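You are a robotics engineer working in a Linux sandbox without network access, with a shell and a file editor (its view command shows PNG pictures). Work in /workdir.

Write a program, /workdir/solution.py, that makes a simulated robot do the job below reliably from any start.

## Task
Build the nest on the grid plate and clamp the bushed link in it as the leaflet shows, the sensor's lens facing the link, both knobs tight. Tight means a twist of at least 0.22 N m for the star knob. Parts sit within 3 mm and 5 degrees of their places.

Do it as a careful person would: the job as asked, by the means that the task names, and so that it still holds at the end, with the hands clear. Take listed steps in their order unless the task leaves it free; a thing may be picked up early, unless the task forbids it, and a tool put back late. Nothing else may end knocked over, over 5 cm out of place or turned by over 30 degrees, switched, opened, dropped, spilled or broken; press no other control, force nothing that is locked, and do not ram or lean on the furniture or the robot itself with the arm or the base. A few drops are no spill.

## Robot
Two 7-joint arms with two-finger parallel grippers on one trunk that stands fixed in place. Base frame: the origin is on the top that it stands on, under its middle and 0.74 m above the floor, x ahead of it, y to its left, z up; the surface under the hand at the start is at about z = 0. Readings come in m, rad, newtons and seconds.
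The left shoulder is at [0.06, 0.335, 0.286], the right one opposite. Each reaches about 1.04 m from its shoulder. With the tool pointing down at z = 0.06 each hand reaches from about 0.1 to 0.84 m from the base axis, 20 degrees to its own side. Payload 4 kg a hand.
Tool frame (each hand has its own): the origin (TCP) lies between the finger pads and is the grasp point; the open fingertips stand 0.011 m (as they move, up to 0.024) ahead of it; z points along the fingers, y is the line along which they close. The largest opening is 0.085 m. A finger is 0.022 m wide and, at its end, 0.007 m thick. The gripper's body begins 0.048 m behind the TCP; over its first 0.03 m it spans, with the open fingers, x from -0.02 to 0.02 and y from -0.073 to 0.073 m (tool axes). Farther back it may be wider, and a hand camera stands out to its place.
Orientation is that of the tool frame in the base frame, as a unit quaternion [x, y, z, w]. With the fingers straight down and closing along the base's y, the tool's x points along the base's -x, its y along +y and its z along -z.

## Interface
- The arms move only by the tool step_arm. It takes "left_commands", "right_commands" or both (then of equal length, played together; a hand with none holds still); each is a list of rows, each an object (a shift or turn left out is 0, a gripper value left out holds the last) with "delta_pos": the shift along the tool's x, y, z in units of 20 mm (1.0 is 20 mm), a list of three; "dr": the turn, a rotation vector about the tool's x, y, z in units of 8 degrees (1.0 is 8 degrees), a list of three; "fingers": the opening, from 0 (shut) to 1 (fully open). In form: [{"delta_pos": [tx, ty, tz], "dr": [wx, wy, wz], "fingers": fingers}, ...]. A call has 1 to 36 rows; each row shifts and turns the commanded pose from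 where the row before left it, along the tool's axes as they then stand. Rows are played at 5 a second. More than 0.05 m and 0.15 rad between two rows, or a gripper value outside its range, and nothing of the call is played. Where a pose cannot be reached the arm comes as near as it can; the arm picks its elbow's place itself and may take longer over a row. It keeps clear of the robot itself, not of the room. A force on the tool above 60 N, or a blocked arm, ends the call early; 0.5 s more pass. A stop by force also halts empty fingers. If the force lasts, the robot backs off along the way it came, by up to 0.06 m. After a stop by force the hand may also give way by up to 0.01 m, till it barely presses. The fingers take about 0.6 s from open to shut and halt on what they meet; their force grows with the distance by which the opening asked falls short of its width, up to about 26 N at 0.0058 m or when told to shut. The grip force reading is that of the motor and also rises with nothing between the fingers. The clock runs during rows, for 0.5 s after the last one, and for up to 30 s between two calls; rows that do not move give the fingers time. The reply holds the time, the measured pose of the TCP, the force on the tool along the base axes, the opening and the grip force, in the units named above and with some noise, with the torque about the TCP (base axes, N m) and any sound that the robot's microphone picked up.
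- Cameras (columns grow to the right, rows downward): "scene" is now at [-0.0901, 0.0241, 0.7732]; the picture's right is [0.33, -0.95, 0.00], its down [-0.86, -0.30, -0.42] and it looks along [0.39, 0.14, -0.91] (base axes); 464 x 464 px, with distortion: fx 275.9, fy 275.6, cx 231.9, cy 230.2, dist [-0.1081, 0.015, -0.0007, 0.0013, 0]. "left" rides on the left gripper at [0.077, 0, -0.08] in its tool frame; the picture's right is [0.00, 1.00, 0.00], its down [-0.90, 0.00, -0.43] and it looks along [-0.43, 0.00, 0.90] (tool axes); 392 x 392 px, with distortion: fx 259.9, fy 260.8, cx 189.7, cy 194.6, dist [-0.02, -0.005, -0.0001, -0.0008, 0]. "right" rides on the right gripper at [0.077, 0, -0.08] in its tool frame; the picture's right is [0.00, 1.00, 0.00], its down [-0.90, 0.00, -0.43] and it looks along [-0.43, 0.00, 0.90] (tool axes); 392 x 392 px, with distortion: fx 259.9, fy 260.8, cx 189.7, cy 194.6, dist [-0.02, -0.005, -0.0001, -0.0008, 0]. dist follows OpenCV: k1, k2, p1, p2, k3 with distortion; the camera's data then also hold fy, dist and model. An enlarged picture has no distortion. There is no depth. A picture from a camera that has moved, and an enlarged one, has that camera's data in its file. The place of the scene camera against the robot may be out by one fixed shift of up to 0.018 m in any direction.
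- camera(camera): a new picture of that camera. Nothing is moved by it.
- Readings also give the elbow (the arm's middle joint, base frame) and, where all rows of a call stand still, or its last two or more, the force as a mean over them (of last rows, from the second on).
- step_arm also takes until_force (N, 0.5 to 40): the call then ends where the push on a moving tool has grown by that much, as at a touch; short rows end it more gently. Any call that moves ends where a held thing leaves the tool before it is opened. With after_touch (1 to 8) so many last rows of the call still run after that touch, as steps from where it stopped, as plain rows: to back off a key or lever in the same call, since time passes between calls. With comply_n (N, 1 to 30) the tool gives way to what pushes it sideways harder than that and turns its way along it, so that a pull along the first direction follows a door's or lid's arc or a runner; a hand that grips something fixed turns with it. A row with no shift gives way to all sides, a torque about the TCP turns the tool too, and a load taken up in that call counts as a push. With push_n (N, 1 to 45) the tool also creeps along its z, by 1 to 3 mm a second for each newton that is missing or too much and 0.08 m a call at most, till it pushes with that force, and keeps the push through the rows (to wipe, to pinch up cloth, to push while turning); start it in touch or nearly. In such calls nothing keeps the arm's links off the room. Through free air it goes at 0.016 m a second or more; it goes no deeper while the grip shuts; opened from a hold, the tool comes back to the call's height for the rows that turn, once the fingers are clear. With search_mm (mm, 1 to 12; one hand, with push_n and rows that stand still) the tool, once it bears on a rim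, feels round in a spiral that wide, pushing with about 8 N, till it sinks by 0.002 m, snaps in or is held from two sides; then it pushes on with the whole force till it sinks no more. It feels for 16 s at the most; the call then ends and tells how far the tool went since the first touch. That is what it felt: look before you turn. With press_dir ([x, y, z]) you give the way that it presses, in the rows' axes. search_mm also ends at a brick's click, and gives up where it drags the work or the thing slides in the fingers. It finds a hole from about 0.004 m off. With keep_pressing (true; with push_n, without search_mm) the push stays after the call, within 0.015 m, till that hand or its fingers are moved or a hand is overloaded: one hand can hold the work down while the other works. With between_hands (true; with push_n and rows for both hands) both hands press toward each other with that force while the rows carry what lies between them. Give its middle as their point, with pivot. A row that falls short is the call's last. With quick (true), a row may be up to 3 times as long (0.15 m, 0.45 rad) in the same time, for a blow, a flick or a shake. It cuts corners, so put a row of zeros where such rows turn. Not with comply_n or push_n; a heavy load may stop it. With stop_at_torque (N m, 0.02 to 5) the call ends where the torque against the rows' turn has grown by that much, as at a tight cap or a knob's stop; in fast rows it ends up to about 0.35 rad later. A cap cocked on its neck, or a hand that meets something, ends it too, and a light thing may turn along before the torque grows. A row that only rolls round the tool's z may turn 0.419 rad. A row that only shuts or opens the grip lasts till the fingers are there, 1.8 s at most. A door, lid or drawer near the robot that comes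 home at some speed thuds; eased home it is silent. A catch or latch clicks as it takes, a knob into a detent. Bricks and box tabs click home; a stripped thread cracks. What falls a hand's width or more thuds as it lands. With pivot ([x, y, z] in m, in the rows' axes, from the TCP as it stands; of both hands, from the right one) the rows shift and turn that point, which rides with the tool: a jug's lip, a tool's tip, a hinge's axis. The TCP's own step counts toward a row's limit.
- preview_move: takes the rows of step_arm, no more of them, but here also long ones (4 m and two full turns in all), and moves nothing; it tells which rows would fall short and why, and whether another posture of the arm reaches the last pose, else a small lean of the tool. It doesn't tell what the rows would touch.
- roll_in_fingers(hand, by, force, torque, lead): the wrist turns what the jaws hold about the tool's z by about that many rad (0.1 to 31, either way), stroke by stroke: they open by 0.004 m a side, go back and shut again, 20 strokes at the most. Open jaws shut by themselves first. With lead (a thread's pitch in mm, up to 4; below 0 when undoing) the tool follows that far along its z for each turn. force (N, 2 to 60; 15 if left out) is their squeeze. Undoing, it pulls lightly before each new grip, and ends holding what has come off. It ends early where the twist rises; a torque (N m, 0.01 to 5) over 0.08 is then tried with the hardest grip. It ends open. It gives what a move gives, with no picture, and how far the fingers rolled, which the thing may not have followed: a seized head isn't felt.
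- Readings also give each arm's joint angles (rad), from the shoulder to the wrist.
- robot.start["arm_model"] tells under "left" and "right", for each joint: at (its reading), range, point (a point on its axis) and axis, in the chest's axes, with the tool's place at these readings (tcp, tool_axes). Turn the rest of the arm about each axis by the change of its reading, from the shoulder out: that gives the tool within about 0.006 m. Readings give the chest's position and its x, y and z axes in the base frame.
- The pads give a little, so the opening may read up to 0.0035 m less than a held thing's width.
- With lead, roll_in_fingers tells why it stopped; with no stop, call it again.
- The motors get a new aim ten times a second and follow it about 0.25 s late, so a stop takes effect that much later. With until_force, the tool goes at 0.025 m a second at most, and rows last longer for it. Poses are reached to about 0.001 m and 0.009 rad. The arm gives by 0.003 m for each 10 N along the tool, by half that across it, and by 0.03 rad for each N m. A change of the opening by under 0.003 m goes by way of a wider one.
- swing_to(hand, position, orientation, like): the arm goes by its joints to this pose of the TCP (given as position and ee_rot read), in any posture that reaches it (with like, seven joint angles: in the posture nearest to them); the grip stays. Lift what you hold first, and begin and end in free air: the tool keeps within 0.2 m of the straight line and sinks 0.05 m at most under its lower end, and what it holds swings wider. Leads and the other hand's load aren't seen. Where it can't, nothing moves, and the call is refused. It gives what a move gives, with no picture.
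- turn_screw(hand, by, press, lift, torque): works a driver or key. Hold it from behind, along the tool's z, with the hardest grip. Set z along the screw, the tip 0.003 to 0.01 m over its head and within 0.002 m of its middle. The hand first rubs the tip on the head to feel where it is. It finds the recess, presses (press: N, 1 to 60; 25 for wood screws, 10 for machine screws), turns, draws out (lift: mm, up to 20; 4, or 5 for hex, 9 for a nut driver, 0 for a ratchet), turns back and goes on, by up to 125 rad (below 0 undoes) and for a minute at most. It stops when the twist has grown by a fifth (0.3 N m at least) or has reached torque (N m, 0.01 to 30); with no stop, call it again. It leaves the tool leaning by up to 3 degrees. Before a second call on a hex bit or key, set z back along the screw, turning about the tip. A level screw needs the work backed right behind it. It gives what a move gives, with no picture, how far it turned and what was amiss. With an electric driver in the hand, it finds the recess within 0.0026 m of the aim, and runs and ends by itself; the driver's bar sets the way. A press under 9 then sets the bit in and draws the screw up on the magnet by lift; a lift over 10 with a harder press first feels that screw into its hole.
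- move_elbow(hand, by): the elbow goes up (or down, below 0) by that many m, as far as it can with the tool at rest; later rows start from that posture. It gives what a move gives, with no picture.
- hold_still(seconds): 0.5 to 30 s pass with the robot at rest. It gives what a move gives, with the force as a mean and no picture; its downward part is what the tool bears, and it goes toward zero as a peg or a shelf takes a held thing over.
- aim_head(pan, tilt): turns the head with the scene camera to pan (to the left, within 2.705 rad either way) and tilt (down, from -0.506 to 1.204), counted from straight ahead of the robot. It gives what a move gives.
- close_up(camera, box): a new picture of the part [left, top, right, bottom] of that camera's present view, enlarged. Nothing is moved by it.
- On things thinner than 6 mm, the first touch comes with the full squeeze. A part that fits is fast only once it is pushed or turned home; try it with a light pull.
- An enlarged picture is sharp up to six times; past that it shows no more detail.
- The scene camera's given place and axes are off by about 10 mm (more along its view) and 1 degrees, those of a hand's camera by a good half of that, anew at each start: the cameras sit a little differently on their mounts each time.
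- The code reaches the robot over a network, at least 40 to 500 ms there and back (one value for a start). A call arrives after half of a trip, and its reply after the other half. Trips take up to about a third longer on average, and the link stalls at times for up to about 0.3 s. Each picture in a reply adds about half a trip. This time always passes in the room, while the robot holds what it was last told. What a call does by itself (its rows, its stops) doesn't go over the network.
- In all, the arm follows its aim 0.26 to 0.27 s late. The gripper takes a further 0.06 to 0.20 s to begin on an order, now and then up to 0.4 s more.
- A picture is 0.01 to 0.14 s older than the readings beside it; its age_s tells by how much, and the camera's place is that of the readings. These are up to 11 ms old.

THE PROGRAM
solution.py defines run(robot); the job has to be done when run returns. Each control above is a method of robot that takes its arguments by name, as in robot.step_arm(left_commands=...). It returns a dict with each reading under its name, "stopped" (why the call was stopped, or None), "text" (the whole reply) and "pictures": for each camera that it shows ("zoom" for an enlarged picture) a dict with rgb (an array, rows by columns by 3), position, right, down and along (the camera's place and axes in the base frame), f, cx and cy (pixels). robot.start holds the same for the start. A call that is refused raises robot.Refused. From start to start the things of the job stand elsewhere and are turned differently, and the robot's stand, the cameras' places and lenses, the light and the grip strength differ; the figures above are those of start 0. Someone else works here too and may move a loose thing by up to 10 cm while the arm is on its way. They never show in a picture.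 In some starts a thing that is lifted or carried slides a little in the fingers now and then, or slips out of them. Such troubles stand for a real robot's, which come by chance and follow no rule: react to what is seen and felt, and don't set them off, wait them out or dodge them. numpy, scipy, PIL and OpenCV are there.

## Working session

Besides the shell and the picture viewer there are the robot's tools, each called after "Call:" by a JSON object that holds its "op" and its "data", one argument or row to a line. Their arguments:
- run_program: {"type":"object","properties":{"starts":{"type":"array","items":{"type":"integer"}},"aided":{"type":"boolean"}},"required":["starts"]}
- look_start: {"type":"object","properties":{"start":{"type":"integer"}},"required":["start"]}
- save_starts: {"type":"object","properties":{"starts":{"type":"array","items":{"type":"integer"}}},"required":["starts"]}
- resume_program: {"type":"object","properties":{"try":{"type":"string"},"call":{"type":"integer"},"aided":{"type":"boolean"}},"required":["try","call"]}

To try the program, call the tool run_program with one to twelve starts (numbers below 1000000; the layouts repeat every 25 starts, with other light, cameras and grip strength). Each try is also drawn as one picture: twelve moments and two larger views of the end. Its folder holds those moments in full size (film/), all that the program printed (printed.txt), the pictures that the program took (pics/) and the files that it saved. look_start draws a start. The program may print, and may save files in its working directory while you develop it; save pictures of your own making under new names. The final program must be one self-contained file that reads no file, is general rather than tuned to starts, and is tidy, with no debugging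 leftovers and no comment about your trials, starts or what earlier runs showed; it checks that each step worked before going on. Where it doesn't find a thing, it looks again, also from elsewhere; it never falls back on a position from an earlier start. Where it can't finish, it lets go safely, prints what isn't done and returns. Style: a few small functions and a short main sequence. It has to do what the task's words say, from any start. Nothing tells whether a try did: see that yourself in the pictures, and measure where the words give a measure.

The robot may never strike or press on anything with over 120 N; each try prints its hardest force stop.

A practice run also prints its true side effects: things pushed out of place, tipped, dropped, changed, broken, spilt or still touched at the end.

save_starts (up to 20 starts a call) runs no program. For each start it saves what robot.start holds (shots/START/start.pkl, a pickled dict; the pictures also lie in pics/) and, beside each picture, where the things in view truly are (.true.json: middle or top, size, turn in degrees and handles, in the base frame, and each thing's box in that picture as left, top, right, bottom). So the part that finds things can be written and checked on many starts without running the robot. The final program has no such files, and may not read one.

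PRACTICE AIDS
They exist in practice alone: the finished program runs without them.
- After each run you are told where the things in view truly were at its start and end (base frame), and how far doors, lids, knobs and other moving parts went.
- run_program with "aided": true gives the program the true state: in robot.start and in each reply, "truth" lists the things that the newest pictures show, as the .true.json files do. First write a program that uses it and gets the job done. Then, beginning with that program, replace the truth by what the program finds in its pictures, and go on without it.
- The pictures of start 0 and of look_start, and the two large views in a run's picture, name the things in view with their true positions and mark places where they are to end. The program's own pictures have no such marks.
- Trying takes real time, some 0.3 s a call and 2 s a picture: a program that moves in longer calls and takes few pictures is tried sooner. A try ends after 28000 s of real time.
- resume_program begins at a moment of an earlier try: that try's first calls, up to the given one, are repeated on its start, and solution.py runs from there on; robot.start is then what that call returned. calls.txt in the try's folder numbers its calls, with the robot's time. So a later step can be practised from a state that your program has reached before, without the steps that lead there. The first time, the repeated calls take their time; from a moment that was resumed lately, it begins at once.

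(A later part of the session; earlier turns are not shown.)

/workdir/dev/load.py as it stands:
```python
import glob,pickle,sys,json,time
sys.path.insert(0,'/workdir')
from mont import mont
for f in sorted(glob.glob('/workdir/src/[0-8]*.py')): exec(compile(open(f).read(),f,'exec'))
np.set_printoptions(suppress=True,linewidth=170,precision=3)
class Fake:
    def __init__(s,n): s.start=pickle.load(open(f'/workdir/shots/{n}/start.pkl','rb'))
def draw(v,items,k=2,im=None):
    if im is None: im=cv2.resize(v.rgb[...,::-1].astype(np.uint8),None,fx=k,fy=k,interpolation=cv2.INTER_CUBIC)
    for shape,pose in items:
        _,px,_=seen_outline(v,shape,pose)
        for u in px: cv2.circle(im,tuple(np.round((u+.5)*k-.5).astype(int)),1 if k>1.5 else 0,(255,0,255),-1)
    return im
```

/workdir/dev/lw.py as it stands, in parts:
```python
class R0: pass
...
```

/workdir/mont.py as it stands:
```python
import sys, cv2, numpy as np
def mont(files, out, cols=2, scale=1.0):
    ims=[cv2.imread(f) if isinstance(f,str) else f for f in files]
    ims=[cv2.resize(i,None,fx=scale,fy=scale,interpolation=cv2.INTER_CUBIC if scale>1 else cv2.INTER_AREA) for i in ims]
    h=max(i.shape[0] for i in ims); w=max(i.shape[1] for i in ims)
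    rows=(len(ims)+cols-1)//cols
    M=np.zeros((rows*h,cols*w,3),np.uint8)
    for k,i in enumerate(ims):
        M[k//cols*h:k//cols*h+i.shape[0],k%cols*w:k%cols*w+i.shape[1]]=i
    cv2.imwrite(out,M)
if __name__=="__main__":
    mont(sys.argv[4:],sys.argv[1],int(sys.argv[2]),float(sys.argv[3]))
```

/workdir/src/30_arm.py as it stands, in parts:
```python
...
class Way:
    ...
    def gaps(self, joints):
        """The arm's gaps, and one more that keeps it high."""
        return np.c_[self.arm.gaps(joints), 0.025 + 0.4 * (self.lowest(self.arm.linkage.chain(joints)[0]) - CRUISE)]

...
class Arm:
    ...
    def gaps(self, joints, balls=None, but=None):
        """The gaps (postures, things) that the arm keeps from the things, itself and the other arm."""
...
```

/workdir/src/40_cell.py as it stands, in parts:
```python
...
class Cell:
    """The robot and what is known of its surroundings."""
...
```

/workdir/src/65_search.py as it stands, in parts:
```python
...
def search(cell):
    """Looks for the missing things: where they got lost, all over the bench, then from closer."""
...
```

```bash
cd /workdir && cat src/70_plan.py src/80_steps.py src/90_main.py
```

```text
# ---------------------------------------------------------------- planning grips

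ROUND = range(0, 360, 15)


def across(width, height, bites, yaws=(0,), cost=0.0, along=0):
    """Grips on a level line through a part (mm). Bites tell how far the tips reach past the line."""
    return [(turn("z", yaw) @ shift(along * MM, 0, height * MM), width * MM, bite * MM, cost + 1.2 * rank)
            for yaw in yaws for rank, bite in enumerate(bites)]


GRIPS = {
    "pad": across(23.8, 27, (9, 6, 3)) + across(23.8, 19, (4,), cost=3),
    "pin": across(23.8, 27, (9, 6, 3)) + across(23.8, 19, (4,), cost=3),
    "post": across(19.8, 42, (11, 6, 3)) + across(19.8, 30, (6, 3), cost=1.5),
    "sensor": across(22, 48, (11, 7, 4), (90, 270)) + across(22, 30, (6, 3), (90, 270), 2)
              + across(22, 48, (9, 4), (0, 180), 3) + across(22, 28, (6, 3), (0, 180), 4),
    "link": across(48, 27, (8, 5), (90, 270)) + across(48, 27, (8,), (45, 135, 225, 315), 1),
    "bush": across(35.8, 31, (4, 2)) + across(28.2, 12, (6,), cost=4),
    "strap": across(24, 7, (4.5, 3), (90,)) + across(24, 7, (4.5,), (90,), 3, 25) + across(24, 7, (4.5,), (90,), 3, -25),
    "washer": across(26, 4, (2.8, 2)),
    "knob": across(35, 15, (6, 3)) + across(35, 19, (2,), cost=2),
}
# The turns about its own axis that make no difference to gripping or seating a part.
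SPINS = {kind: [0] if kind in ("sensor", "link") else [0, 180] if kind == "strap" else ROUND for kind in GRIPS}

Hold = namedtuple("Hold", "cost pose width opening")       # pose: the tool's in the part's frame
Goals = namedtuple("Goals", "poses costs seats")           # seats: how many of the first are the seat
Plan = namedtuple("Plan", "cost part arm hold goals")


@cache
def swept_balls(width, opening):
    """The gripper's bulk as it comes to a part and shuts on it."""
    return gripper_balls(opening) + (0, 0, tip_ahead(width) - tip_ahead(opening), 0)


def off_itself(kind, options):
    """Those of the holds, all of one width and opening, that keep the open fingers off the part."""
    balls = carried(swept_balls(options[0].width, options[0].opening), np.array([hold.pose for hold in options]))
    least = min(1.5 * MM, 0.3 * (options[0].opening - options[0].width))
    return [hold for hold, gap in zip(options, clearance(balls, [Thing(kind, np.eye(4))])) if gap > least]


@cache
def holds(kind):
    """The proper ways to hold a part, best first."""
    found, tilts = [], [(tilt, DOWN @ turn("y", tilt)) for tilt in range(-180, 180, 10)]
    for line, width, bite, cost in GRIPS[kind]:
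        for play, play_cost in ((10 * MM, 0), (5 * MM, 1.5)):
            found += off_itself(kind, [Hold(cost + play_cost + 1.5 * bool(aside) + abs(tilt) / 100,
                                            line @ turned @ shift(aside, 0, bite - tip_ahead(width)), width, width + play)
                                       for tilt, turned in tilts for aside in (0, 5 * MM, -5 * MM)])
    return sorted(found, key=lambda hold: hold.cost)


def makeshift_holds(part, chance):
    """Pinches from above, tried at random, for a part that lies where no proper hold has room."""
    skin, found = part.shape.scatter(20000, 0, 0.5 * MM), []
    for _ in range(9000):
        tips = nudge([0, 0, 0, *chance.normal(0, 0.25, 2), 0]) @ turn("z", chance.uniform(0, 360)) @ DOWN
        tips[:3, 3] = part.middle + chance.normal(0, 0.2 * part.shape.radius, 3)
        tips = inverse(part.pose) @ tips
        points = local(tips, skin)
        points = points[(np.abs(points[:, 0]) < 11 * MM) & (points[:, 2] < 0)]
        firm = points[(np.abs(points[:, 0]) < 9 * MM) & (points[:, 2] < -2 * MM), 1]
        if len(firm) < 30 or np.ptp(points[:, 1]) > min(np.ptp(firm) + 1.5 * MM, 0.07):
            continue
        low, high = points[:, 1].min(), points[:, 1].max()
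        skew = points[points[:, 1] < low + 2 * MM].mean(0) - points[points[:, 1] > high - 2 * MM].mean(0)
        width, play = round(high - low, 3), chance.choice([3, 5, 8]) * MM
        cost = (4 + 9 * MM / play + (np.hypot(*skew[::2]) / (0.2 * width)) ** 2 + (8 * MM / points[:, 2].min()) ** 2
                + (local(tips, part.shape.middle)[0] / 0.02) ** 2)
        if cost < 20:
            found += off_itself(part.kind, [Hold(cost, tips @ shift(0, (low + high) / 2, -tip_ahead(width)), width, width + play)])
    return sorted(found, key=lambda hold: hold.cost)


def crowding(gaps, far=0.02):
    """The cost of passing close to things; without end where a gap is too small."""
    cost = lambda gap: (3 * MM / np.clip(gap, 1e-4, far)) ** 1.5
    return np.sum(np.where(gaps > 0.7 * MM, cost(gaps) - cost(far), np.inf), -1)


def hand_costs(cell, part, hold, tools, limits):
    """The costs of coming to the tool poses from above, as far as the gripper alone goes."""
    things, balls = [thing for thing in cell.obstacles() if thing is not part], swept_balls(hold.width, hold.opening)
    slants = np.degrees(np.arccos(np.clip(-tools[:, 2, 2], -1, 1)))
    costs = np.where(slants < 72, (slants / 35) ** 2 + (tools[:, 2, 1] / 0.3) ** 2, np.inf)
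    gaps = np.full((len(tools), len(things)), 0.02)
    for height in (0, 0.012, 0.03):
        good = np.flatnonzero(costs + crowding(gaps) < limits)
        if not len(good):
            break
        gaps[good] = np.minimum(gaps[good], clearance(carried(balls, shift(z=height) @ tools[good]), things, 0.02))
    return costs + crowding(gaps)


def arm_costs(arm, part, hold, tools, costs, limit):
    """Adds what the arm's posture costs, for the cheaper ones of the tool poses."""
    costs = costs + failure_costs(arm, tools)
    good = np.flatnonzero(costs < limit)
    good, result = good[np.argsort(costs[good])[:48]], np.full(len(tools), np.inf)
    if len(good):
        joints, reached = arm.linkage.solve(tools[good])
        easy = reached & (costs[good] + strain(joints) < limit)
        good, joints = good[easy], joints[easy]
    if len(good):
        above, reached = arm.linkage.solve(shift(z=HOVER) @ tools[good], joints)
        balls = swept_balls(hold.width, hold.opening)
        gaps = arm.gaps(np.vstack([joints, above]), balls[balls[:, 3] > 24 * MM], part)
        extra = (crowding(gaps / 4, 0.01).reshape(2, -1).max(0) + np.maximum(strain(joints), strain(above))
                 + 0.1 * np.abs(joints - arm.joints).max(1))
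        result[good] = np.where(reached, costs[good] + extra, np.inf)
    return result


def best_goal(arm, part, hold, goals, limit):
    """The cost and the index of the best goal for a part that is held so."""
    extras = goals.costs.copy()
    if part.kind == "knob" and (np.hypot(*place(hold.pose, 0.015 * UP)[:2]) > 2 * MM or lean(hold.pose) < 177):
        extras[:goals.seats] = np.inf       # the wrist can only turn a knob that lies on its axis
    tools = goals.poses @ hold.pose
    costs = arm_costs(arm, part, hold, tools, extras + hand_costs(arm.cell, part, hold, tools, limit - extras), limit)
    return costs.min(), costs.argmin()


def plan_transfer(cell, part, options, goals, limit):
    """The best of the holds with which the part can be taken and brought to one of the goals, or None."""
    spins, best = np.array([turn("z", spin) for spin in SPINS[part.kind]]), None
    for hold in options:
        spare = limit - hold.cost - goals.costs.min() - 0.5
        if spare < 0:
            break
        tools = part.pose @ spins @ hold.pose
        hand = hand_costs(cell, part, hold, tools, spare)
        for arm in cell.arms if hand.min() < spare else ():
            starts = hold.cost + 0.3 * arm.parked + arm_costs(arm, part, hold, tools, hand, spare)
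            if starts.min() + goals.costs.min() < limit:
                cost = starts.min() + best_goal(arm, part, hold, goals, limit - starts.min())[0]
                if cost < limit:
                    limit, best = cost, Plan(cost, part, arm, hold._replace(pose=spins[starts.argmin()] @ hold.pose), goals)
    return best


def free_spots(cell, part):
    """A few open places on the bench: new ones, handy for the arms, near the part and the plate."""
    points = bench_points(cell, 0.025).reshape(-1, 3)
    x, y, _ = local(cell.plate.pose, points).T
    things = [thing for thing in cell.obstacles()[1:] if thing is not part]
    gaps = clearance(np.c_[points + 0.02 * UP, 0 * x][:, None], things, 0.25).min(1) - part.shape.radius
    reaches = [np.linalg.norm(points[:, :2] - arm.linkage.points[0, :2], axis=1) for arm in cell.arms]
    costs = (0.6 * np.linalg.norm(points - part.middle, axis=1) + np.hypot(x, y)
             + 2 * np.min(np.abs(np.array(reaches) - 0.42), 0) + 10 * np.maximum(0.08 - gaps, 0))
    costs[(gaps < 0.012) | (points[:, 2] > 0) | (x < -0.28) | (x > 0.3) | (np.abs(y) > 0.5)] = np.inf
    for spot in [part.middle] + cell.stopovers:
        costs += 2 * (np.linalg.norm(points[:, :2] - spot[:2], axis=1) < 0.07)
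    spots = []
    while len(spots) < 5 and np.isfinite(costs.min()):
        spots.append(points[costs.argmin()])
        costs[np.linalg.norm(points - spots[-1], axis=1) < 0.12] = np.inf
    return spots


def righting_costs(cell, poses):
    """How hard it is for the arms to take a part that lies so from above its top end."""
    ways = np.array([turn("z", np.degrees(np.arctan2(pose[1, 2], pose[0, 2]))) @ turn("y", 45) @ DOWN for pose in poses])
    ways[:, :3, 3] = poses[:, :3, 3]
    costs = []
    for arm in cell.arms:
        for flip in (0, 180):
            joints, reached = arm.linkage.solve(ways @ turn("z", flip))
            balls = gripper_balls(0.03)
            costs.append(np.where(reached, strain(joints), 15)
                         + crowding(arm.gaps(joints, balls[balls[:, 3] > 24 * MM], arm.load) / 4, 0.01))
    return np.minimum(np.min(costs, 0), 15)


def goals_for(cell, part, seat, detour_cost):
    """Where a part may be brought: to its seat, or else onto the bench, upright or lying handily."""
    seats = [seat @ turn("z", spin) for spin in (SPINS[part.kind] if seat is not None else ())]
    spots = [shift(*spot) for spot in free_spots(cell, part)]
    laid = lambda attitude: [spot @ resting(part.kind, turn("z", yaw) @ attitude) for spot in spots for yaw in ROUND]
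    ranks = 0.5 * np.repeat(np.arange(len(spots)), len(ROUND))
    poses, costs = seats + laid(np.eye(4)), np.r_[np.zeros(len(seats)), detour_cost + ranks]
    if lean(part.pose) > 20 and spots:
        attitudes = [shift(*-part.pose[:3, 3]) @ part.pose]
        if lean(part.pose) > 120:
            attitudes = [turn("y", 90) @ turn("z", spin) for spin in range(0, 360, 90)]
        for attitude in attitudes:
            poses += laid(attitude)
            costs = np.r_[costs, 2 * detour_cost + ranks + righting_costs(cell, np.array(poses[-len(ranks):]))]
    return Goals(np.array(poses), costs, len(seats))


def next_plan(cell, kind, seat, attempt):
    """What to take next so as to fill the seat: a part for it, or one that is in the way."""
    loose = sorted((part for part in cell.parts if part.kind in GRIPS and not part.placed), key=lambda part: not part.upright)
    wanted = ([part for part in loose if np.abs(local(cell.plate.pose, part.middle)[:2] / (0.105, 0.13)).max() < 1]
              or [part for part in loose if part.kind == kind])
    near = [part for part in loose if part not in wanted
            and any(np.linalg.norm(part.middle - other.middle) < part.shape.radius + 0.08 for other in wanted)]
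    best = None
    for parts, proper, limit in ((wanted, True, 50), (wanted, False, 70), (near, True, 40)):
        for part in parts:
            goals = goals_for(cell, part, seat if part.kind == kind and proper else None, 12 + 4 * attempt)
            options = holds(part.kind) if proper else makeshift_holds(part, cell.chance)
            if len(goals.poses):
                best = plan_transfer(cell, part, options, goals, best.cost if best else limit + 10 * attempt) or best
        if best:
            return best
    raise Trouble(f"no way to take a {kind} was found")


# ---------------------------------------------------------------- taking a part

def sight(cell, arm, part):
    """Checks from above that the part is still there, and where exactly."""
    study(cell, arm, arm.look())
    if part in cell.parts:
        share, seen = refit(cell, part, [close_up(arm, part)], 3 * MM if part.upright else MM)
        if share > FAINT:
            part.pose = seen.pose
            return
        cell.lose(part)
    raise Trouble(f"the {part.kind} is not where it was")


def take(cell, plan):
    """Grips the part and lifts it."""
    _, part, arm, hold, _ = plan
    arm.other.park()
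    if abs(arm.opening - hold.opening) > 1.5 * MM:
        arm.set_fingers(hold.opening)
    arm.travel(shift(z=HOVER) @ part.pose @ hold.pose)
    sight(cell, arm, part)
    goal = part.pose @ hold.pose
    if arm.off(shift(z=HOVER) @ goal) > 0.02 or np.isinf(hand_costs(cell, part, hold, goal[None], np.inf)[0]):
        raise Trouble(f"the {part.kind} needs another grip")
    arm.glide(shift(z=0.03) @ goal, 0.01)
    touched = arm.glide(goal, 5 * MM, until_force=5)
    if arm.off(goal) < (3 if touched else 7) * MM:
        arm.set_fingers(0)
    if not 0.5 * hold.width < arm.opening < min(hold.width + 3 * MM, hold.opening - MM):
        arm.failures.append(goal)
        cell.lose(part)
        arm.withdraw(hold.opening)
        raise Trouble(f"the fingers did not close on the {part.kind}")
    # The jaws centre and square the part; the other errors of the tool's pose stay in the grip.
    errors = twist_of(inverse(arm.pose) @ goal) * (1, 0, 1, 0, 1, part.kind == "link")
    arm.load, arm.hold, arm.grip = part, hold, nudge(errors) @ inverse(hold.pose)
    arm.glide(shift(z=HOVER) @ goal, 0.01)


def grip_guesses(arm, view):
    """Poses that the held part may have slid or rolled into, the likeliest first."""
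    kind, middle = arm.load.kind, place(arm.grip, arm.load.shape.middle)
    lines = {tuple(line[:3, :3].round(3).ravel()): line[:3, :3] for line, *_ in GRIPS[kind]}
    attitudes = [arm.grip[:3, :3]] + [(line @ DOWN[:3, :3]).T for line in lines.values()]
    poses = []
    for attitude in attitudes:
        for tilt in range(0, 360, 6):
            pose = turn("y", tilt)
            pose[:3, :3] = pose[:3, :3] @ attitude
            pose = shift(*middle) @ pose @ shift(*-arm.load.shape.middle)
            pose[1, 3] *= attitude is attitudes[0]      # the jaws centre what they square
            poses.append(view.tool @ pose)
    slides = lattice(0.016, 2 * MM)[:, (0, 2, 1)] @ view.tool[:3, :3].T
    return [pose for _, pose in scan(arm.load.shape, poses, [view], slides, 2 * MM, KINDS[kind].tint)[:8]]


def see_grip(arm):
    """Looks at the held part and corrects the grip if it has shifted. Returns whether it had."""
    part = arm.load
    view = arm.look(place(arm.pose @ arm.grip, part.shape.middle), part.shape.radius + 0.02)
    expected = view.tool @ arm.grip
    spreads = np.array([4 * MM, MM, 4 * MM, 0.02, 0.15, {"link": 0.08, "knob": 0.3}.get(part.kind, 0.02)])
    fit_from = lambda pose: fit(part.shape, pose, [view], spreads, COARSE, view.tool)
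    merit = lambda pair: pair[1]
    pose, share = fit(part.shape, expected, [view], spreads * (0.1, 0.5, 0.1, 0.5, 0.1, 1), FINE, view.tool)
    pose, share = max((pose, share + 0.05), fit_from(expected), key=merit)
    if share < SURE:
        pose, share = max((pose, share + 0.08), *map(fit_from, grip_guesses(arm, view)), key=merit)
    if share < LIKELY:
        raise Trouble(f"the {part.kind} does not show well in the fingers")
    pose = nearest_twin(part.kind, pose, expected)
    points = part.shape.edges[:, :3] * (1 if KINDS[part.kind].period >= 180 else UP)
    moves = np.linalg.norm(view.project(place(pose, points)) - view.project(place(expected, points)), axis=1)
    if moves.max() / view.scale(pose[:3, 3]) < 1.5 * MM:
        return False
    arm.grip = inverse(view.tool) @ pose
    arm.hold = arm.hold._replace(pose=inverse(arm.grip))
    return True


# ---------------------------------------------------------------- putting it down

def bring(arm, goals):
    """Carries the held part to just above its best goal. Returns that goal and whether it is the seat."""
    part = arm.load
    for _ in range(3):
        cost, index = best_goal(arm, part, arm.hold, goals, goals.costs.max() + 50)
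        if np.isinf(cost):
            break
        target, seating = goals.poses[index], index < goals.seats
        arm.travel(shift(z=ENTRY[part.kind] * seating + 0.025) @ target @ inverse(arm.grip))
        if not seating or not see_grip(arm):
            return target, seating
    raise Trouble(f"the {part.kind} cannot be put down as it is held")


def let_go(arm):
    part, arm.load = arm.load, None
    part.pose = arm.pose @ arm.grip
    arm.withdraw(arm.hold.opening)
    return part


def set_down(cell, arm, target):
    """Lowers the held part until it stands on something, and leaves it there."""
    goal = target @ inverse(arm.grip)
    arm.glide(shift(z=-0.025) @ goal, 4 * MM, until_force=3)
    part = let_go(arm)
    cell.stopovers.append(part.middle)
    part.upright = lean(target) < 3 and abs(part.pose[2, 3]) < 3 * MM
    if part.upright:
        part.pose = shift(*part.pose[:2, 3]) @ turn("z", heading(part.pose))
    else:
        cell.lose(part)
        inspect(cell, part)


def press_home(arm, target):
    """Lowers the held part into its seat, feeling for the way in. Lifts it off again if that fails."""
    entry, depth = ENTRY[arm.load.kind], THREAD * (arm.load.kind == "knob")
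    height = lambda: (arm.pose @ arm.grip)[2, 3] - target[2, 3]
    goal = target @ inverse(arm.grip)
    arm.glide(shift(z=entry + 4 * MM) @ goal, 0.01)
    arm.glide(shift(z=-1.5 * MM) @ goal, 2 * MM, until_force=6)
    for _ in range(2):
        if height() > depth + 1.5 * MM:
            arm.play([], rests=3, push_n=9, search_mm=3, press_dir=(-arm.pose[2, :3]).tolist())
    if height() > depth + 1.5 * MM:
        arm.failures.append(goal)
        arm.glide(shift(z=entry + 0.025 - height()) @ arm.aim, 5 * MM)
        return False
    centred = shift(z=height() + 0.3 * MM) @ goal
    if not depth and arm.off(centred) > 1.2 * MM:
        arm.glide(centred, MM, until_force=9)
    return True


def tighten(arm, target):
    """Spins the held knob down its stud until the twist rises to the torque."""
    knob, arm.load = arm.load, None
    for _ in range(8):
        stopped = arm.command("roll_in_fingers", by=20, force=20, torque=KNOB_TORQUE, lead=THREAD_PITCH)
        knob.pose = target @ shift(z=(arm.pose @ arm.grip)[2, 3] - target[2, 3])
        tight = "torque asked" in str(stopped)
        if tight or apart(knob.pose, target) > ENTRY["knob"] or knob.pose[2, 3] < target[2, 3] - 3 * MM:
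            break
    arm.withdraw(arm.opening)
    return tight


def misfit(cell, part, seat, views):
    """What the views show to be wrong with a part in its seat; None if nothing is."""
    part.pose, part.upright = seat, False
    share, seen = refit(cell, part, views, 2 * MM)
    period = KINDS[part.kind].period
    yaw = (heading(inverse(seat) @ seen.pose) + period / 2) % period - period / 2 if period >= 180 else 0
    if share < FAINT:
        return "is not in its seat"
    if np.linalg.norm(seen.middle - part.middle) > 2.3 * MM or lean(seen.pose) > 4 or abs(yaw) > 3.5:
        part.pose = seen.pose
        return "sits askew"
    return None


def settle(cell, arm, target):
    """Leaves the held part in its seat and looks whether it sits well there."""
    part = arm.load
    tight = tighten(arm, target) if part.kind == "knob" else let_go(arm)
    fault = misfit(cell, part, target, [close_up(arm, Thing(part.kind, target))])
    if fault and (views := two_views(cell, part.middle, part.shape.radius + 0.015)):
        fault = misfit(cell, part, target, views)
    if fault == "is not in its seat":
        cell.lose(part)
    if fault or not tight:
        raise Trouble(f"the {part.kind} {fault or 'is not tight'}")
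    part.placed = True


def deliver(cell, arm, goals):
    """Brings the held part into its seat, or to a stopover from where it can be taken better."""
    for _ in range(3):
        see_grip(arm)
        target, seating = bring(arm, goals)
        if not seating:
            return set_down(cell, arm, target)
        if press_home(arm, target):
            return settle(cell, arm, target)
    raise Trouble(f"the {arm.load.kind} would not go home")


def unload(cell, arm):
    """Frees a hand of its part: on an open spot if it gets there, else straight down."""
    for drop in (0, 3 * MM, 8 * MM, 16 * MM):
        arm.load.pose = arm.pose @ arm.grip
        goals = goals_for(cell, arm.load, None, 0)
        try:
            return set_down(cell, arm, bring(arm, goals._replace(poses=shift(z=drop) @ goals.poses))[0])
        except Trouble as trouble:
            note(f"While freeing the {arm.side} hand: {trouble}")
            if arm.load is None:
                return None
    return set_down(cell, arm, shift(z=-arm.pose[2, 3]) @ arm.pose @ arm.grip)


def locate(cell, kind):
    """Looks for whatever got lost. Returns whether a loose part of the kind is known."""
    for _ in range(2):
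        if cell.trails or all(part.placed for part in cell.of_kind(kind)):
            search(cell)
    return not all(part.placed for part in cell.of_kind(kind))


def install(cell, kind, seat):
    """Fills one seat, whatever regrips and searches that takes."""
    for attempt in range(12):
        try:
            for arm in cell.arms:
                if arm.load is not None:
                    unload(cell, arm)
            if not locate(cell, kind):
                break
            plan = next_plan(cell, kind, seat, attempt)
            take(cell, plan)
            deliver(cell, plan.arm, plan.goals)
            if plan.part.placed:
                return
        except Trouble as trouble:
            note(f"Another go at the {kind}: {trouble}")
    raise Trouble(f"no {kind} could be brought to its seat")


def stand_down(cell):
    """Empties the hands and takes them clear of the work."""
    for arm in cell.arms:
        try:
            if arm.load is not None:
                unload(cell, arm)
            arm.park()
        except Trouble as trouble:
            note(f"While standing down: {trouble}")


def run(robot):
    cell, steps = Cell(robot), list(SEATS)
    try:
        get_bearings(cell)
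        search(cell)
        while steps:
            kind, pose = steps[0]
            install(cell, kind, cell.plate.pose @ pose)
            note(f"A {kind} is in its place.")
            steps.pop(0)
        note("The nest is built and both knobs are tight.")
    except Trouble as trouble:
        note(f"Stopping, as {trouble}. Not in place: {', '.join(kind for kind, _ in steps)}.")
    stand_down(cell)
```

```bash
cd /workdir && sed -n 55,140p src/15_parts.py && cat > /tmp/pa.py <<'EOF'
exec(open('dev/load.py').read()); exec(open('dev/lw.py').read())
import re
d=pickle.load(open('runs/019_start0/probe.pkl','rb'))
r=R0(); r.start=d['start']; cell=Cell(r); cell.readings.update(d['rd'])
for a in cell.arms: a.rest=a.joints
rows=[]
for o in d['out']:
    arm=cell.arms[o['side']=='right']
    m=re.search(r'fall short: row ([\d, ]+) \(row (\d+): ([^;]*);',o['text'])
    if not m:
        rows.append((o,None,None)); continue
    first=int(m.group(2)); 
    rows.append((o,first-o['lead']-1,m.group(3)))
from collections import Counter
print(Counter((r[2],r[1] is not None and r[1]<0) for r in rows))
for o,k,why in rows:
    if k is None: continue
    if k<1 or k>=len(o['Js']): continue
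    arm=cell.arms[o['side']=='right']
    g=arm.gaps(o['Js'][k-1:k+1])
    o['g']=g
    own = (o['c'][1]>0)==(o['side']=='left') and o['c'][1]!=0
    o['cls']='mast' if o['c'][1]==0 else 'own' if own else 'other'
for cls in ('own','other','mast'):
    print(cls)
    L=[(o['g'][1,[1,2,3,4,-2,-1]].min()*1000,o,why,k) for o,k,why in rows if o.get('cls')==cls]
    L.sort(key=lambda x:-x[0])
    print(len(L),np.percentile([x[0] for x in L],[0,10,25,50,75,90,100]))
    for gm,o,why,k in L[:25]:
        print('%5.1f'%gm,o['side'],(o['g'][1,[1,2,3,4,-2,-1]]*1000).round(0),why[-14:],(o['poses'][k][:3,3]*1000).round(0),o['poses'][k][:3,2].round(2))
EOF
OMP_NUM_THREADS=1 python3 /tmp/pa.py
```

```text
                  [ring(16.8, 22, lobes=1.2), ring(4.3, 22), ring(17.1, 9.3, lobes=1.4), ring(9, 0), ring(4, 0)]),
    "stand": Shape([(x, 0, z, z + 2.5, r, r) for x in (-30, 30) for z, r in ((3, 7.5), (5.4, 7.5), (8, 3.3))],
                   [(-50, 50, -16, 16, 0, 3)], [loop((-50, -16, 3), (50, -16, 3), (50, 16, 3), (-50, 16, 3))]),
    "board": Shape((), [(-108, 108, -56, 56, 0, 22)],
                   [box_edges(-108, 108, -56, 56, 0, 22)] + [ring(6, 22, x, y) for x, y in BOARD_HOLES]),
    "plate": Shape([(x, y, 0, 68, 4, 4) for x, y in STUDS] + [(x, y, 0, 4, 8, 8) for x, y in STUDS],
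                   [(-105, 105, -130, 130, -32, 0), (-100, 100, -150, 150, -32, -18)],
                   [ring(8.8, 0, x, y) for x, y in HOLES]
                   + [loop((-105, -130, 0), (105, -130, 0), (105, 130, 0), (-105, 130, 0))]),
    "stud": Shape([(0, 0, 0, 68, 4, 4)]),
    "leaflet": Shape((), [(-2, 2, -210, 210, 0, 305)],
                     [loop((-2, -210, 0), (-2, 210, 0), (-2, 210, 305), (-2, -210, 305))]),
    "slab": Shape((), [(0, 2000, -2000, 2000, -2000, 2000)]),
    "mast": Shape([(0, 0, 0, 140, 52, 52)], [(-60, 78, -24, 24, 70, 135)]),
    "pole": Shape([(0, 0, 0, 750, 24, 24)]),
    "shoulder": Shape([(0, 0, 0, 335, 50, 50)]),
}
LEAFLET_LEAN = 30
LEAFLET_DEPTH = 0.2


# What is loose on the bench: how many, their paint, and the turn that leaves them as they are.
Kind = namedtuple("Kind", "count tint period")
KINDS = {"board": Kind(1, "blue", 180), "stand": Kind(1, "blue", 180), "link": Kind(1, "pale", 360),
         "strap": Kind(2, "black", 180), "bush": Kind(1, "orange", 0), "knob": Kind(2, "yellow", 60),
         "sensor": Kind(1, "yellow", 360), "pin": Kind(2, "yellow", 0), "pad": Kind(3, "black", 0),
         "washer": Kind(2, "pale", 0), "post": Kind(2, "pale", 0)}


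class Thing:
    def __init__(self, kind, pose, upright=True, shape=None):
        self.kind, self.pose, self.shape = kind, pose, shape or SHAPES[kind]
        self.upright = upright      # it stands the right way up on a known level
        self.placed = False         # it sits in its seat
        self.sharpness = 0.0        # pixels per metre in the picture that gave its pose

    @property
    def middle(self):
        return place(self.pose, self.shape.middle)

    def hides(self, points, eye, depth=0.0):
        hidden, way = np.zeros(len(points), bool), eye - points
        along = np.clip(np.sum((self.middle - points) * way, 1) / np.sum(way ** 2, 1), 0, 1)
        near = np.sum((points + along[:, None] * way - self.middle) ** 2, 1) < (self.shape.radius - depth) ** 2
        if near.any():
            hidden[near] = self.shape.hides(local(self.pose, points[near]), local(self.pose, eye), depth)
        return hidden


def faces(kind, pose):
    """The pose, and the same turned over if the part's two faces are alike."""
    return [pose] + [pose @ shift(z=SHAPES[kind].size[2]) @ turn("y", 180)] * (kind in ("washer", "strap"))


def squared(kind, pose):
    """The plainest form of a pose: face up if both faces are alike, y level if the part is round."""
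    pose = min(faces(kind, pose), key=lean)
    if not KINDS[kind].period and lean(pose) > 5:
        pose = pose @ turn("z", np.degrees(np.arctan2(pose[2, 1], pose[2, 0])))
    return pose


def nearest_twin(kind, pose, other):
    """Of the poses that give much the same outline, the one that is turned most like the other."""
    step = {"sensor": 90, "link": 180}.get(kind, KINDS[kind].period or 3)
    twins = [face @ turn("z", spin) for face in faces(kind, pose) for spin in range(0, 360, step)]
    return max(twins, key=lambda twin: np.sum(twin[:3, :3] * other[:3, :3]))


def clearance(balls, things, far=0.045):
    """The gaps (sets, things) between each set of balls (sets, n, 4: middle, radius) and each thing."""
    points, radii = balls[..., :3].reshape(-1, 3), balls[..., 3].ravel()
    lengths, gaps = np.sum(points ** 2, 1), np.full((len(things), len(points)), far)
    for gap, thing in zip(gaps, things):
        middle = thing.middle
        near = np.flatnonzero(lengths - 2 * points @ middle + middle @ middle < (thing.shape.radius + far + radii) ** 2)
        if len(near):
            gap[near] = np.minimum(thing.shape.distance(local(thing.pose, points[near])) - radii[near], far)
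    return gaps.reshape(len(things), len(balls), -1).min(-1).T


def carried(balls, poses):
    """The balls moved by each of the poses."""
    middles = balls[:, :3] @ poses[:, :3, :3].transpose(0, 2, 1) + poses[:, None, :3, 3]
    return np.concatenate([middles, np.broadcast_to(balls[:, 3:], middles.shape[:2] + (1,))], -1)

Counter({("the arm would meet the robot's body", False): 305, ('the arm would meet the other arm', False): 34, (None, False): 17, ("the arm would meet the robot's body", True): 4})
own
25 [-4.256 -2.877 -1.592  0.288  2.983  4.174  7.201]
  7.2 left [ 45.  45.   7.  45.  85. 528.] e robot's body [ 87. 412.  57.] [-0.41 -0.45 -0.79]
  4.6 left [ 45.  45.   5.  45. 102. 529.] e robot's body [150. 306.  34.] [-0.41 -0.65 -0.65]
  4.3 right [ 45.  45.  45.   4.  90. 529.] e robot's body [ 142. -343.   44.] [-0.6  -0.13 -0.79]
  4.0 left [ 45.  45.   4.  45.  93. 530.] e robot's body [135. 349.  63.] [-0.68 -0.22 -0.7 ]
  3.3 left [ 45.  45.   3.  45.  97. 455.] e robot's body [141. 370.  50.] [-0.54  0.54 -0.65]
  3.0 left [ 45.  45.   3.  45. 105. 504.] e robot's body [141. 322.  56.] [-0.7   0.29 -0.66]
  3.0 right [ 45.  45.  45.   3.  56. 526.] e robot's body [ 106. -403.  114.] [ 0.02  0.65 -0.76]
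  2.5 left [ 45.  45.   3.  45.  95. 529.] e robot's body [117. 386.  64.] [-0.63 -0.37 -0.68]
  2.1 left [ 45.  45.   2.  45.  93. 456.] e robot's body [123. 282.  65.] [-0.66  0.29 -0.69]
  0.7 right [ 45.  45.  45.   1.  47. 531.] e robot's body [ 136. -337.  116.] [-0.64 -0.09 -0.76]
  0.6 left [ 45.  45.   1.  45.  81. 530.] e robot's body [123. 387.  89.] [-0.76 -0.05 -0.65]
  0.5 left [ 45.  45.   1.  45.  66. 527.] e robot's body [126. 384. 105.] [-0.12 -0.7  -0.7 ]
  0.3 left [ 45.  45.   0.  45. 101. 522.] e robot's body [ 76. 415.  52.] [ 0.59 -0.47 -0.66]
  0.1 left [ 45.  45.   0.  45.  70. 521.] e robot's body [ 29. 405.  90.] [ 0.5  -0.46 -0.74]
  0.1 right [ 45.  45.  45.   0. 100. 530.] e robot's body [ 101. -406.   35.] [-0.68  0.14 -0.72]
 -0.1 left [ 45.  45.  -0.  45.  65. 332.] e robot's body [145. 312.  97.] [-0.26  0.67 -0.7 ]
 -0.7 right [ 45.  45.  45.  -1.  92. 524.] e robot's body [ 111. -399.   42.] [ 0.32  0.63 -0.7 ]
 -1.0 left [ 45.  45.  -1.  45.  59. 451.] e robot's body [116. 275. 103.] [-0.62  0.25 -0.74]
 -1.6 left [ 45.  45.  -2.  45. 100. 523.] e robot's body [ 62. 411.  58.] [ 0.34 -0.66 -0.67]
 -2.1 left [ 45.  45.  -2.  45.  56. 423.] e robot's body [126. 298. 115.] [-0.58  0.43 -0.7 ]
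 -2.4 left [ 45.  45.  -2.  45. 101. 507.] e robot's body [133. 372.  48.] [-0.65  0.4  -0.65]
 -2.7 right [ 45.  45.  45.  -3.  74. 505.] e robot's body [ 113. -265.   91.] [-0.75  0.08 -0.66]
 -3.0 left [ 45.  45.  -3.  45.  69. 521.] e robot's body [ 30. 405.  93.] [ 0.59 -0.38 -0.72]
 -3.1 right [ 19.  45.  45.  -3.  45. 280.] e robot's body [ 126. -268.  120.] [ 0.41 -0.61 -0.68]
 -4.3 right [ 45.  45.  45.  -4. 106. 531.] e robot's body [ 125. -374.   36.] [-0.7   0.03 -0.71]
other
179 [-51.629 -27.689 -16.337 -10.508  -4.512  -0.844   3.49 ]
  3.5 right [ 45.  45.   3.  45. 315.  43.] e robot's body [146. 353.  44.] [-0.53  0.36 -0.77]
  3.4 left [ 45.  45.  45.   3. 265.  47.] e robot's body [ 158. -353.   77.] [-0.23 -0.54 -0.81]
  3.4 right [ 45.  45.   3.  45. 295.  19.] e robot's body [148. 337.  94.] [-0.58  0.45 -0.68]
  2.7 left [ 45.  45.  45.   3. 312.  11.] e robot's body [ 142. -327.  104.] [-0.32 -0.23 -0.92]
  2.4 right [ 45.  45.   2.  45. 334.   7.] e robot's body [132. 296. 110.] [-0.72  0.13 -0.68]
  2.2 right [ 45.  45.   2.  45. 281.  63.] e robot's body [148. 367.  60.] [-0.38  0.53 -0.75]
  1.8 right [ 45.  45.   2.  45. 284.  43.] e robot's body [143. 390. 107.] [-0.44  0.61 -0.65]
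  1.4 right [ 45.  45.   1.  45. 340.  45.] e robot's body [130. 281. 106.] [-0.67 -0.01 -0.74]
  1.3 right [ 45.  45.   1.  45. 264.  15.] e robot's body [127. 278.  66.] [-0.13  0.25 -0.96]
  1.3 left [ 45.  45.  45.   1. 328.  31.] e robot's body [ 114. -258.   83.] [-0.46  0.09 -0.88]
  0.6 right [ 45.  45.   1.  45. 225.  41.] e robot's body [ 96. 268.  71.] [-0.31  0.45 -0.84]
 -0.2 right [ 45.  45.  -0.  45. 349.   2.] e robot's body [144. 309. 103.] [-0.24 -0.05 -0.97]
 -0.4 right [ 45.  45.  -0.  45. 277.  30.] e robot's body [148. 326.  49.] [-0.18  0.36 -0.91]
 -0.5 right [ 45.  45.  -1.  45. 272.  43.] e robot's body [103. 258. 120.] [-0.67  0.3  -0.68]
 -0.6 right [ 45.  45.  -1.  45. 268.  13.] e robot's body [104. 273.  95.] [-0.34  0.27 -0.9 ]
 -0.6 right [ 45.  45.  -1.  45. 295.   4.] e robot's body [110. 263.  66.] [-0.25  0.06 -0.97]
 -0.7 right [ 45.  45.  -1.  45. 294.  17.] e robot's body [ 90. 240.  93.] [-0.74 -0.15 -0.66]
 -0.8 right [ 45.  45.  -1.  45. 333.   6.] e robot's body [153. 324.  59.] [-0.16  0.07 -0.98]
 -0.9 right [ 45.  45.  -1.  45. 292.  40.] e robot's body [152. 427.  64.] [-0.26  0.63 -0.73]
 -1.0 right [ 45.  45.  -1.  45. 245.  66.] e robot's body [154. 338.  31.] [-0.17  0.57 -0.8 ]
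 -1.3 left [ 45.  45.  45.  -1. 350.   8.] e robot's body [ 166. -282.   41.] [-0.12  0.18 -0.98]
 -1.6 right [ 45.  45.  -2.  45. 325.  23.] e robot's body [140. 355.  86.] [-0.34  0.25 -0.91]
 -1.7 right [ 45.  45.  -2.  45. 320.  58.] e robot's body [ 79. 219.  36.] [-0.6  -0.18 -0.78]
 -1.9 right [ 45.  45.  -2.  45. 272.  53.] e robot's body [112. 288.  43.] [-0.39  0.3  -0.87]
 -2.1 right [ 45.  45.  -2.  45. 289.  28.] e robot's body [ 73. 218.  48.] [-0.71 -0.23 -0.67]
mast
129 [-47.639 -34.499 -31.526 -25.692 -20.465 -14.868  -2.326]
 -2.3 right [ 45.  -2.  45.  45. 249.  54.] e robot's body [63. 43. 55.] [-0.38 -0.47 -0.79]
 -4.0 right [ -4.   8.  45.  45. 138. 199.] e robot's body [ 67. -58. 119.] [ 0.24 -0.23 -0.94]
 -5.1 left [ 45.  -5.  45.  45. 222. 152.] e robot's body [ 60. -35.  53.] [-0.58  0.25 -0.78]
 -5.1 left [ 11.  -5.  45.  45. 189. 120.] e robot's body [ 44. -46.  71.] [-0.17  0.11 -0.98]
-11.4 left [ 45. -11.  45.  45. 140. 248.] e robot's body [ 77. -29.  48.] [-0.59 -0.27 -0.76]
-11.5 left [ 35. -12.  45.  42. 243.  18.] e robot's body [ 67. -36.  34.] [-0.06  0.47 -0.88]
-12.4 left [ 33. -12.  45.  45. 174. 167.] e robot's body [ 59. -48.  65.] [-0.61 -0.1  -0.79]
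-12.6 left [ 34. -13.  45.  45. 231.  89.] e robot's body [80. 20. 52.] [-0.4   0.59 -0.7 ]
-12.7 left [ 16. -13.  45.  45. 186. 108.] e robot's body [ 50. -49.  66.] [-0.01  0.1  -1.  ]
-13.5 left [ -7. -14.  45.  45. 156. 198.] e robot's body [ 53.  24. 119.] [ 0.13  0.12 -0.98]
-13.6 left [-13. -14.  45.  45. 152. 156.] e robot's body [ 27. -71. 118.] [-0.13 -0.21 -0.97]
-14.0 left [  3. -14.  45.  45. 176. 134.] e robot's body [ 48. -43.  69.] [-0.11  0.05 -0.99]
-14.6 right [ 36. -15.  45.  45. 164. 206.] e robot's body [70. -2. 46.] [-0.41 -0.08 -0.91]
-14.9 left [ 29. -15.  45.  45. 147. 232.] e robot's body [65. 27. 71.] [-0.41  0.05 -0.91]
-15.2 right [ -8. -15.  45.  45. 170. 164.] e robot's body [ 81.  33. 113.] [ 0.32  0.   -0.95]
-16.2 left [-16. -15.  45.  45. 160. 137.] e robot's body [ 46. -35.  59.] [ 0. -0. -1.]
-16.2 left [ 26. -16.  45.  45. 227.  90.] e robot's body [70. -8. 70.] [-0.34  0.44 -0.83]
-16.3 left [ 34. -16.  45.  45. 218. 138.] e robot's body [ 45. -54.  74.] [-0.72  0.18 -0.67]
-16.6 left [-17.  -9.  45.  45. 144. 203.] e robot's body [ 76.  -8. 105.] [ 0.1  -0.05 -0.99]
-16.8 left [-17.  10.  45.  45. 161. 171.] e robot's body [111. -40. 110.] [ 0.3  -0.05 -0.95]
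-17.4 right [-13. -17.  45.  45. 152. 182.] e robot's body [ 51.   8. 106.] [ 0.05  0.01 -1.  ]
-18.2 left [-18. -18.  45.  45. 184. 154.] e robot's body [ 72. -38.  94.] [ 0.37  0.07 -0.93]
-18.3 left [ 15. -18.  45.  45. 122. 241.] e robot's body [66. 38. 63.] [-0.43 -0.07 -0.9 ]
-18.4 right [-18. -13.  45.  45. 150. 178.] e robot's body [115.  24.  81.] [ 0.41  0.04 -0.91]
-18.5 left [-18. -14.  45.  45. 169. 144.] e robot's body [113. -64.  57.] [ 0.42 -0.05 -0.91]
```

```bash
cd /workdir && cat /tmp/show.sh; cat runs/017_start21/printed.txt | head -60; grep -n "efus\|short" runs/017_start21/debug.txt | cut -c1-420 | head -60
```

```text
show(){ awk -v a=$2 -v b=$3 '$2>=a && $2<=b' /workdir/runs/$1/debug.txt | cut -c1-${4:-220}; }
374 Another go at the post: the fingers did not close on the post
398 Another go at the post: swing_to was refused: it found no way there; nothing moved
398 Another go at the post: swing_to was refused: it found no way there; nothing moved
436 Another go at the post: swing_to was refused: it found no way there; nothing moved
454 Another go at the post: swing_to was refused: it found no way there; nothing moved
479 Another go at the post: swing_to was refused: it found no way there; nothing moved
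492 Another go at the post: swing_to was refused: it found no way there; nothing moved
518 Another go at the post: swing_to was refused: it found no way there; nothing moved
542 Another go at the post: swing_to was refused: it found no way there; nothing moved
571 Another go at the post: swing_to was refused: it found no way there; nothing moved
584 Another go at the post: swing_to was refused: it found no way there; nothing moved
1301 The nest is built and both knobs are tight.
t 1310.8 real 1829 calls 500
266:  584   398  74 NOTE Another go at the post: swing_to was refused: it found no way there; nothing moved
270:  595   398  74 NOTE Another go at the post: swing_to was refused: it found no way there; nothing moved
284:  632   436  74 NOTE Another go at the post: swing_to was refused: it found no way there; nothing moved
290:  657   454  74 NOTE Another go at the post: swing_to was refused: it found no way there; nothing moved
301:  692   479  74 NOTE Another go at the post: swing_to was refused: it found no way there; nothing moved
307:  713   492  74 NOTE Another go at the post: swing_to was refused: it found no way there; nothing moved
317:  743   518  74 NOTE Another go at the post: swing_to was refused: it found no way there; nothing moved
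326:  773   542  74 NOTE Another go at the post: swing_to was refused: it found no way there; nothing moved
337:  809   571  74 NOTE Another go at the post: swing_to was refused: it found no way there; nothing moved
343:  829   584  74 NOTE Another go at the post: swing_to was refused: it found no way there; nothing moved
```

```bash
cd /workdir && cat dev/x6.py dev/rec.py dev/res.py mk.sh
```

```text
for n in ('settle','calibrate','calibrate_scene','inspect','suspects','search','next_plan','take','see_grip','bring','set_down','press_home','tighten','misfit','unload','sight'): traced(n)
_st=study
def study(cell,camera,view):
    old=list(cell.parts); _st(cell,camera,view); dbg('study',view.cam,brief([p for p in cell.parts if p not in old]),cell.missing())
_in=inspect
def inspect(cell,g):
    old=list(cell.parts); _in(cell,g); dbg('  inspected',brief([p for p in cell.parts if p not in old]))
_rf=refit
def refit(cell,thing,views,*a,**k):
    r=_rf(cell,thing,views,*a,**k)
    if TAG[0] in('misfit','sight') and views[0].scale(thing.middle)>2500: dbg('    refit',brief(r),'d',np.round((r.thing.middle-thing.middle)*1000,1),'dh %.1f'%(heading(r.thing.pose)-heading(thing.pose)))
    return r
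_fit=fit
def fit(shape,pose,views,*a,**k):
    r=_fit(shape,pose,views,*a,**k)
    if TAG[0]=='see_grip':
        T=inverse(views[0].tool); dbg('    inhand %.2f'%r[1],np.round((place(T@r[0],shape.middle)-place(T@pose,shape.middle))*1000,1),np.round(np.degrees(twist_of(T@r[0]@inverse(T@pose))[3:]),1))
    return r
_call=Cell.call; NC=[0]
def call(self,name,**a):
    NC[0]+=1
    r=_call(self,name,**a)
    if name not in('camera','close_up') and (TAG[0] in('take','set_down','press_home','tighten') or r['stopped']):
        s='left' if 'left_commands' in a else a.get('hand','right')
        dbg('      #%d'%NC[0],name,{k:v for k,v in a.items() if 'commands' not in k and k not in('hand','press_dir','position','like','orientation')},np.round(np.array(r[s+'_position'])*1000,1),'F',r[s+'_force'],'open %.1f'%(r[s+'_opening']*1000),str(r['stopped'])[:170])
    return r
Cell.call=call
_run=run
def run(robot):
    try: _run(robot)
    finally:
        save(CELL[0]); print('t',CELL[0].readings['t'],'real %.0f'%(_tm.time()-T0),'calls',NC[0])

# ---- dev only
import pickle as _pk, time as _tm
np.set_printoptions(suppress=True,linewidth=200,precision=3)
LOG=[]; TRUTH={}
def _keep(cam,v,cell):
    v.cam=cam
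    LOG.append(dict(cam=cam,tag=TAG[0],pic=LASTPIC[0],given=v.given.copy(),pose=v.pose.copy(),tool=getattr(v,'tool',None),t=cell.readings['t'],
        rd={k:x for k,x in cell.readings.items() if k not in('pictures','arm_model','text')},
        things=[(t.kind,t.pose.copy(),t.placed,t.upright) for t in cell.obstacles()],white=v.white,
        grips={a.side:(a.load.kind,a.grip.copy()) for a in cell.arms if a.load is not None}))
    return v
TAG=['']; LASTPIC=[None]
_pic=Cell.picture
def _p(self,*a,**k):
    LASTPIC[0]=_pic(self,*a,**k); return LASTPIC[0]
Cell.picture=_p
_al=Arm.look
Arm.look=lambda self,*a,**k:_keep(self.side,_al(self,*a,**k),self.cell)
_cl=Cell.look
Cell.look=lambda self,*a,**k:_keep('scene',_cl(self,*a,**k),self)
_tr=Arm.travel
def _travel(self,goal,joints=None,*a,**k):
    t=self.cell.readings['t']; _tr(self,goal,joints,*a,**k)
    dbg('  travel',self.side,goal[:3,3],'off %.1f'%(self.off(goal)*1000),'dt %.1f'%(self.cell.readings['t']-t),'' if joints is None else 'dq %.2f'%np.abs(joints-self.reading('joint angles')).max())
Arm.travel=_travel
DBG=open('debug.txt','w'); T0=_tm.time(); CELL=[None]
def dbg(*a): print('%5.0f %5.0f %3d'%(_tm.time()-T0,CELL[0].readings['t'] if CELL[0] else 0,len(LOG)),*a,file=DBG,flush=True)
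_ci=Cell.__init__
def _init(self,robot): _ci(self,robot); CELL[0]=self
Cell.__init__=_init
def note(text):
    dbg('NOTE',text)
    if not text.startswith('A '): print('%.0f'%CELL[0].readings['t'],text[:150])
def brief(x):
    if isinstance(x,Plan): return 'plan %s %s cost %.1f hold %.1f slant %.0f w%.0f open %.0f'%(brief(x.part),x.arm.side,x.cost,x.hold.cost,180-lean(x.part.pose@x.hold.pose),x.hold.width*1000,x.hold.opening*1000)
    if isinstance(x,Thing): return '%s%s l%.0f h%.0f'%(x.kind,np.round(x.middle*1000,1),lean(x.pose),heading(x.pose))
    if isinstance(x,Reading): return '%.2f %s'%(x.share,brief(x.thing))
    if type(x).__name__=='Goals': return ''
    if isinstance(x,(list,tuple)) and type(x).__name__!='Plan': return '['+', '.join(map(brief,x))+']'
    if isinstance(x,Arm): return x.side
    if isinstance(x,(str,bool,np.bool_,int,type(None))): return str(x)
    if isinstance(x,float): return '%.4g'%x
    if type(x).__name__=='Plan': return 'plan %s %s cost %.1f hold %.1f slant %.0f w%.0f open %.0f'%(brief(x.part),x.arm.side,x.cost,x.hold.cost,180-lean(x.part.pose@x.hold.pose),x.hold.width*1000,x.hold.opening*1000)
    return ''
def traced(name,enter=True):
    f=globals()[name]
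    def g(*a,**k):
        old=TAG[0]
        if enter: TAG[0]=name; dbg('>',name,*[brief(x) for x in a])
        try: r=f(*a,**k)
        finally: TAG[0]=old
        if r is not None: dbg('<',name,brief(r))
        return r
    globals()[name]=g
def save(cell,**k):
    _pk.dump(dict(log=LOG,mounts={a.side:a.mount for a in cell.arms},scene=cell.mount,plate=cell.plate.pose,start=cell.robot.start,final=[(t.kind,t.pose,t.placed,t.upright) for t in cell.obstacles()],**k),open('log.pkl','wb'))

class Proxy:
    def __init__(s,robot,start): s._r=robot; s.start=start
    def __getattr__(s,n): return getattr(s._r,n)
def resumed(robot,run,i=None,t=None,fresh=False):
    d=_pk.load(open(f'/workdir/runs/{run}/log.pkl','rb'))
    cell=Cell(Proxy(robot,d['start']))
    if i is None: i=max(k for k,e in enumerate(d['log']) if e['t']<=t)
    e=d['log'][i]; cell.readings.update({k:v for k,v in robot.start.items() if k!='arm_model'}); th=[]
    for k,p,pl,u in e['things'][5:]:
        x=Thing(k,p,u); x.placed=pl; th.append(x)
    cell.room=[x for x in th if x.kind not in KINDS]; cell.plate=cell.room[0]; cell.parts=[x for x in th if x.kind in KINDS]
    cell.mount=d['scene']; white={e['cam']:e['white'] for e in d['log']}; cell.white=white['scene']
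    for a in cell.arms:
        a.mount=d['mounts'][a.side]; a.white=white[a.side]; a.rest=a.joints; a.aim=a.pose
        if a.side in e['grips'] and not fresh:
            k,a.grip=e['grips'][a.side]; a.load=min(cell.of_kind(k),key=lambda p:(p.placed,apart(p.pose,a.pose)))
            a.hold=Hold(0,inverse(a.grip),a.opening,a.opening+.01)
    return cell
#!/bin/bash
cd /workdir
if [ -z "$1" ]; then cat src/[0-9]*.py > solution.py; else cat src/[0-9]*.py dev/rec.py dev/$1.py > solution.py; fi
python3 -m py_compile solution.py; date
```

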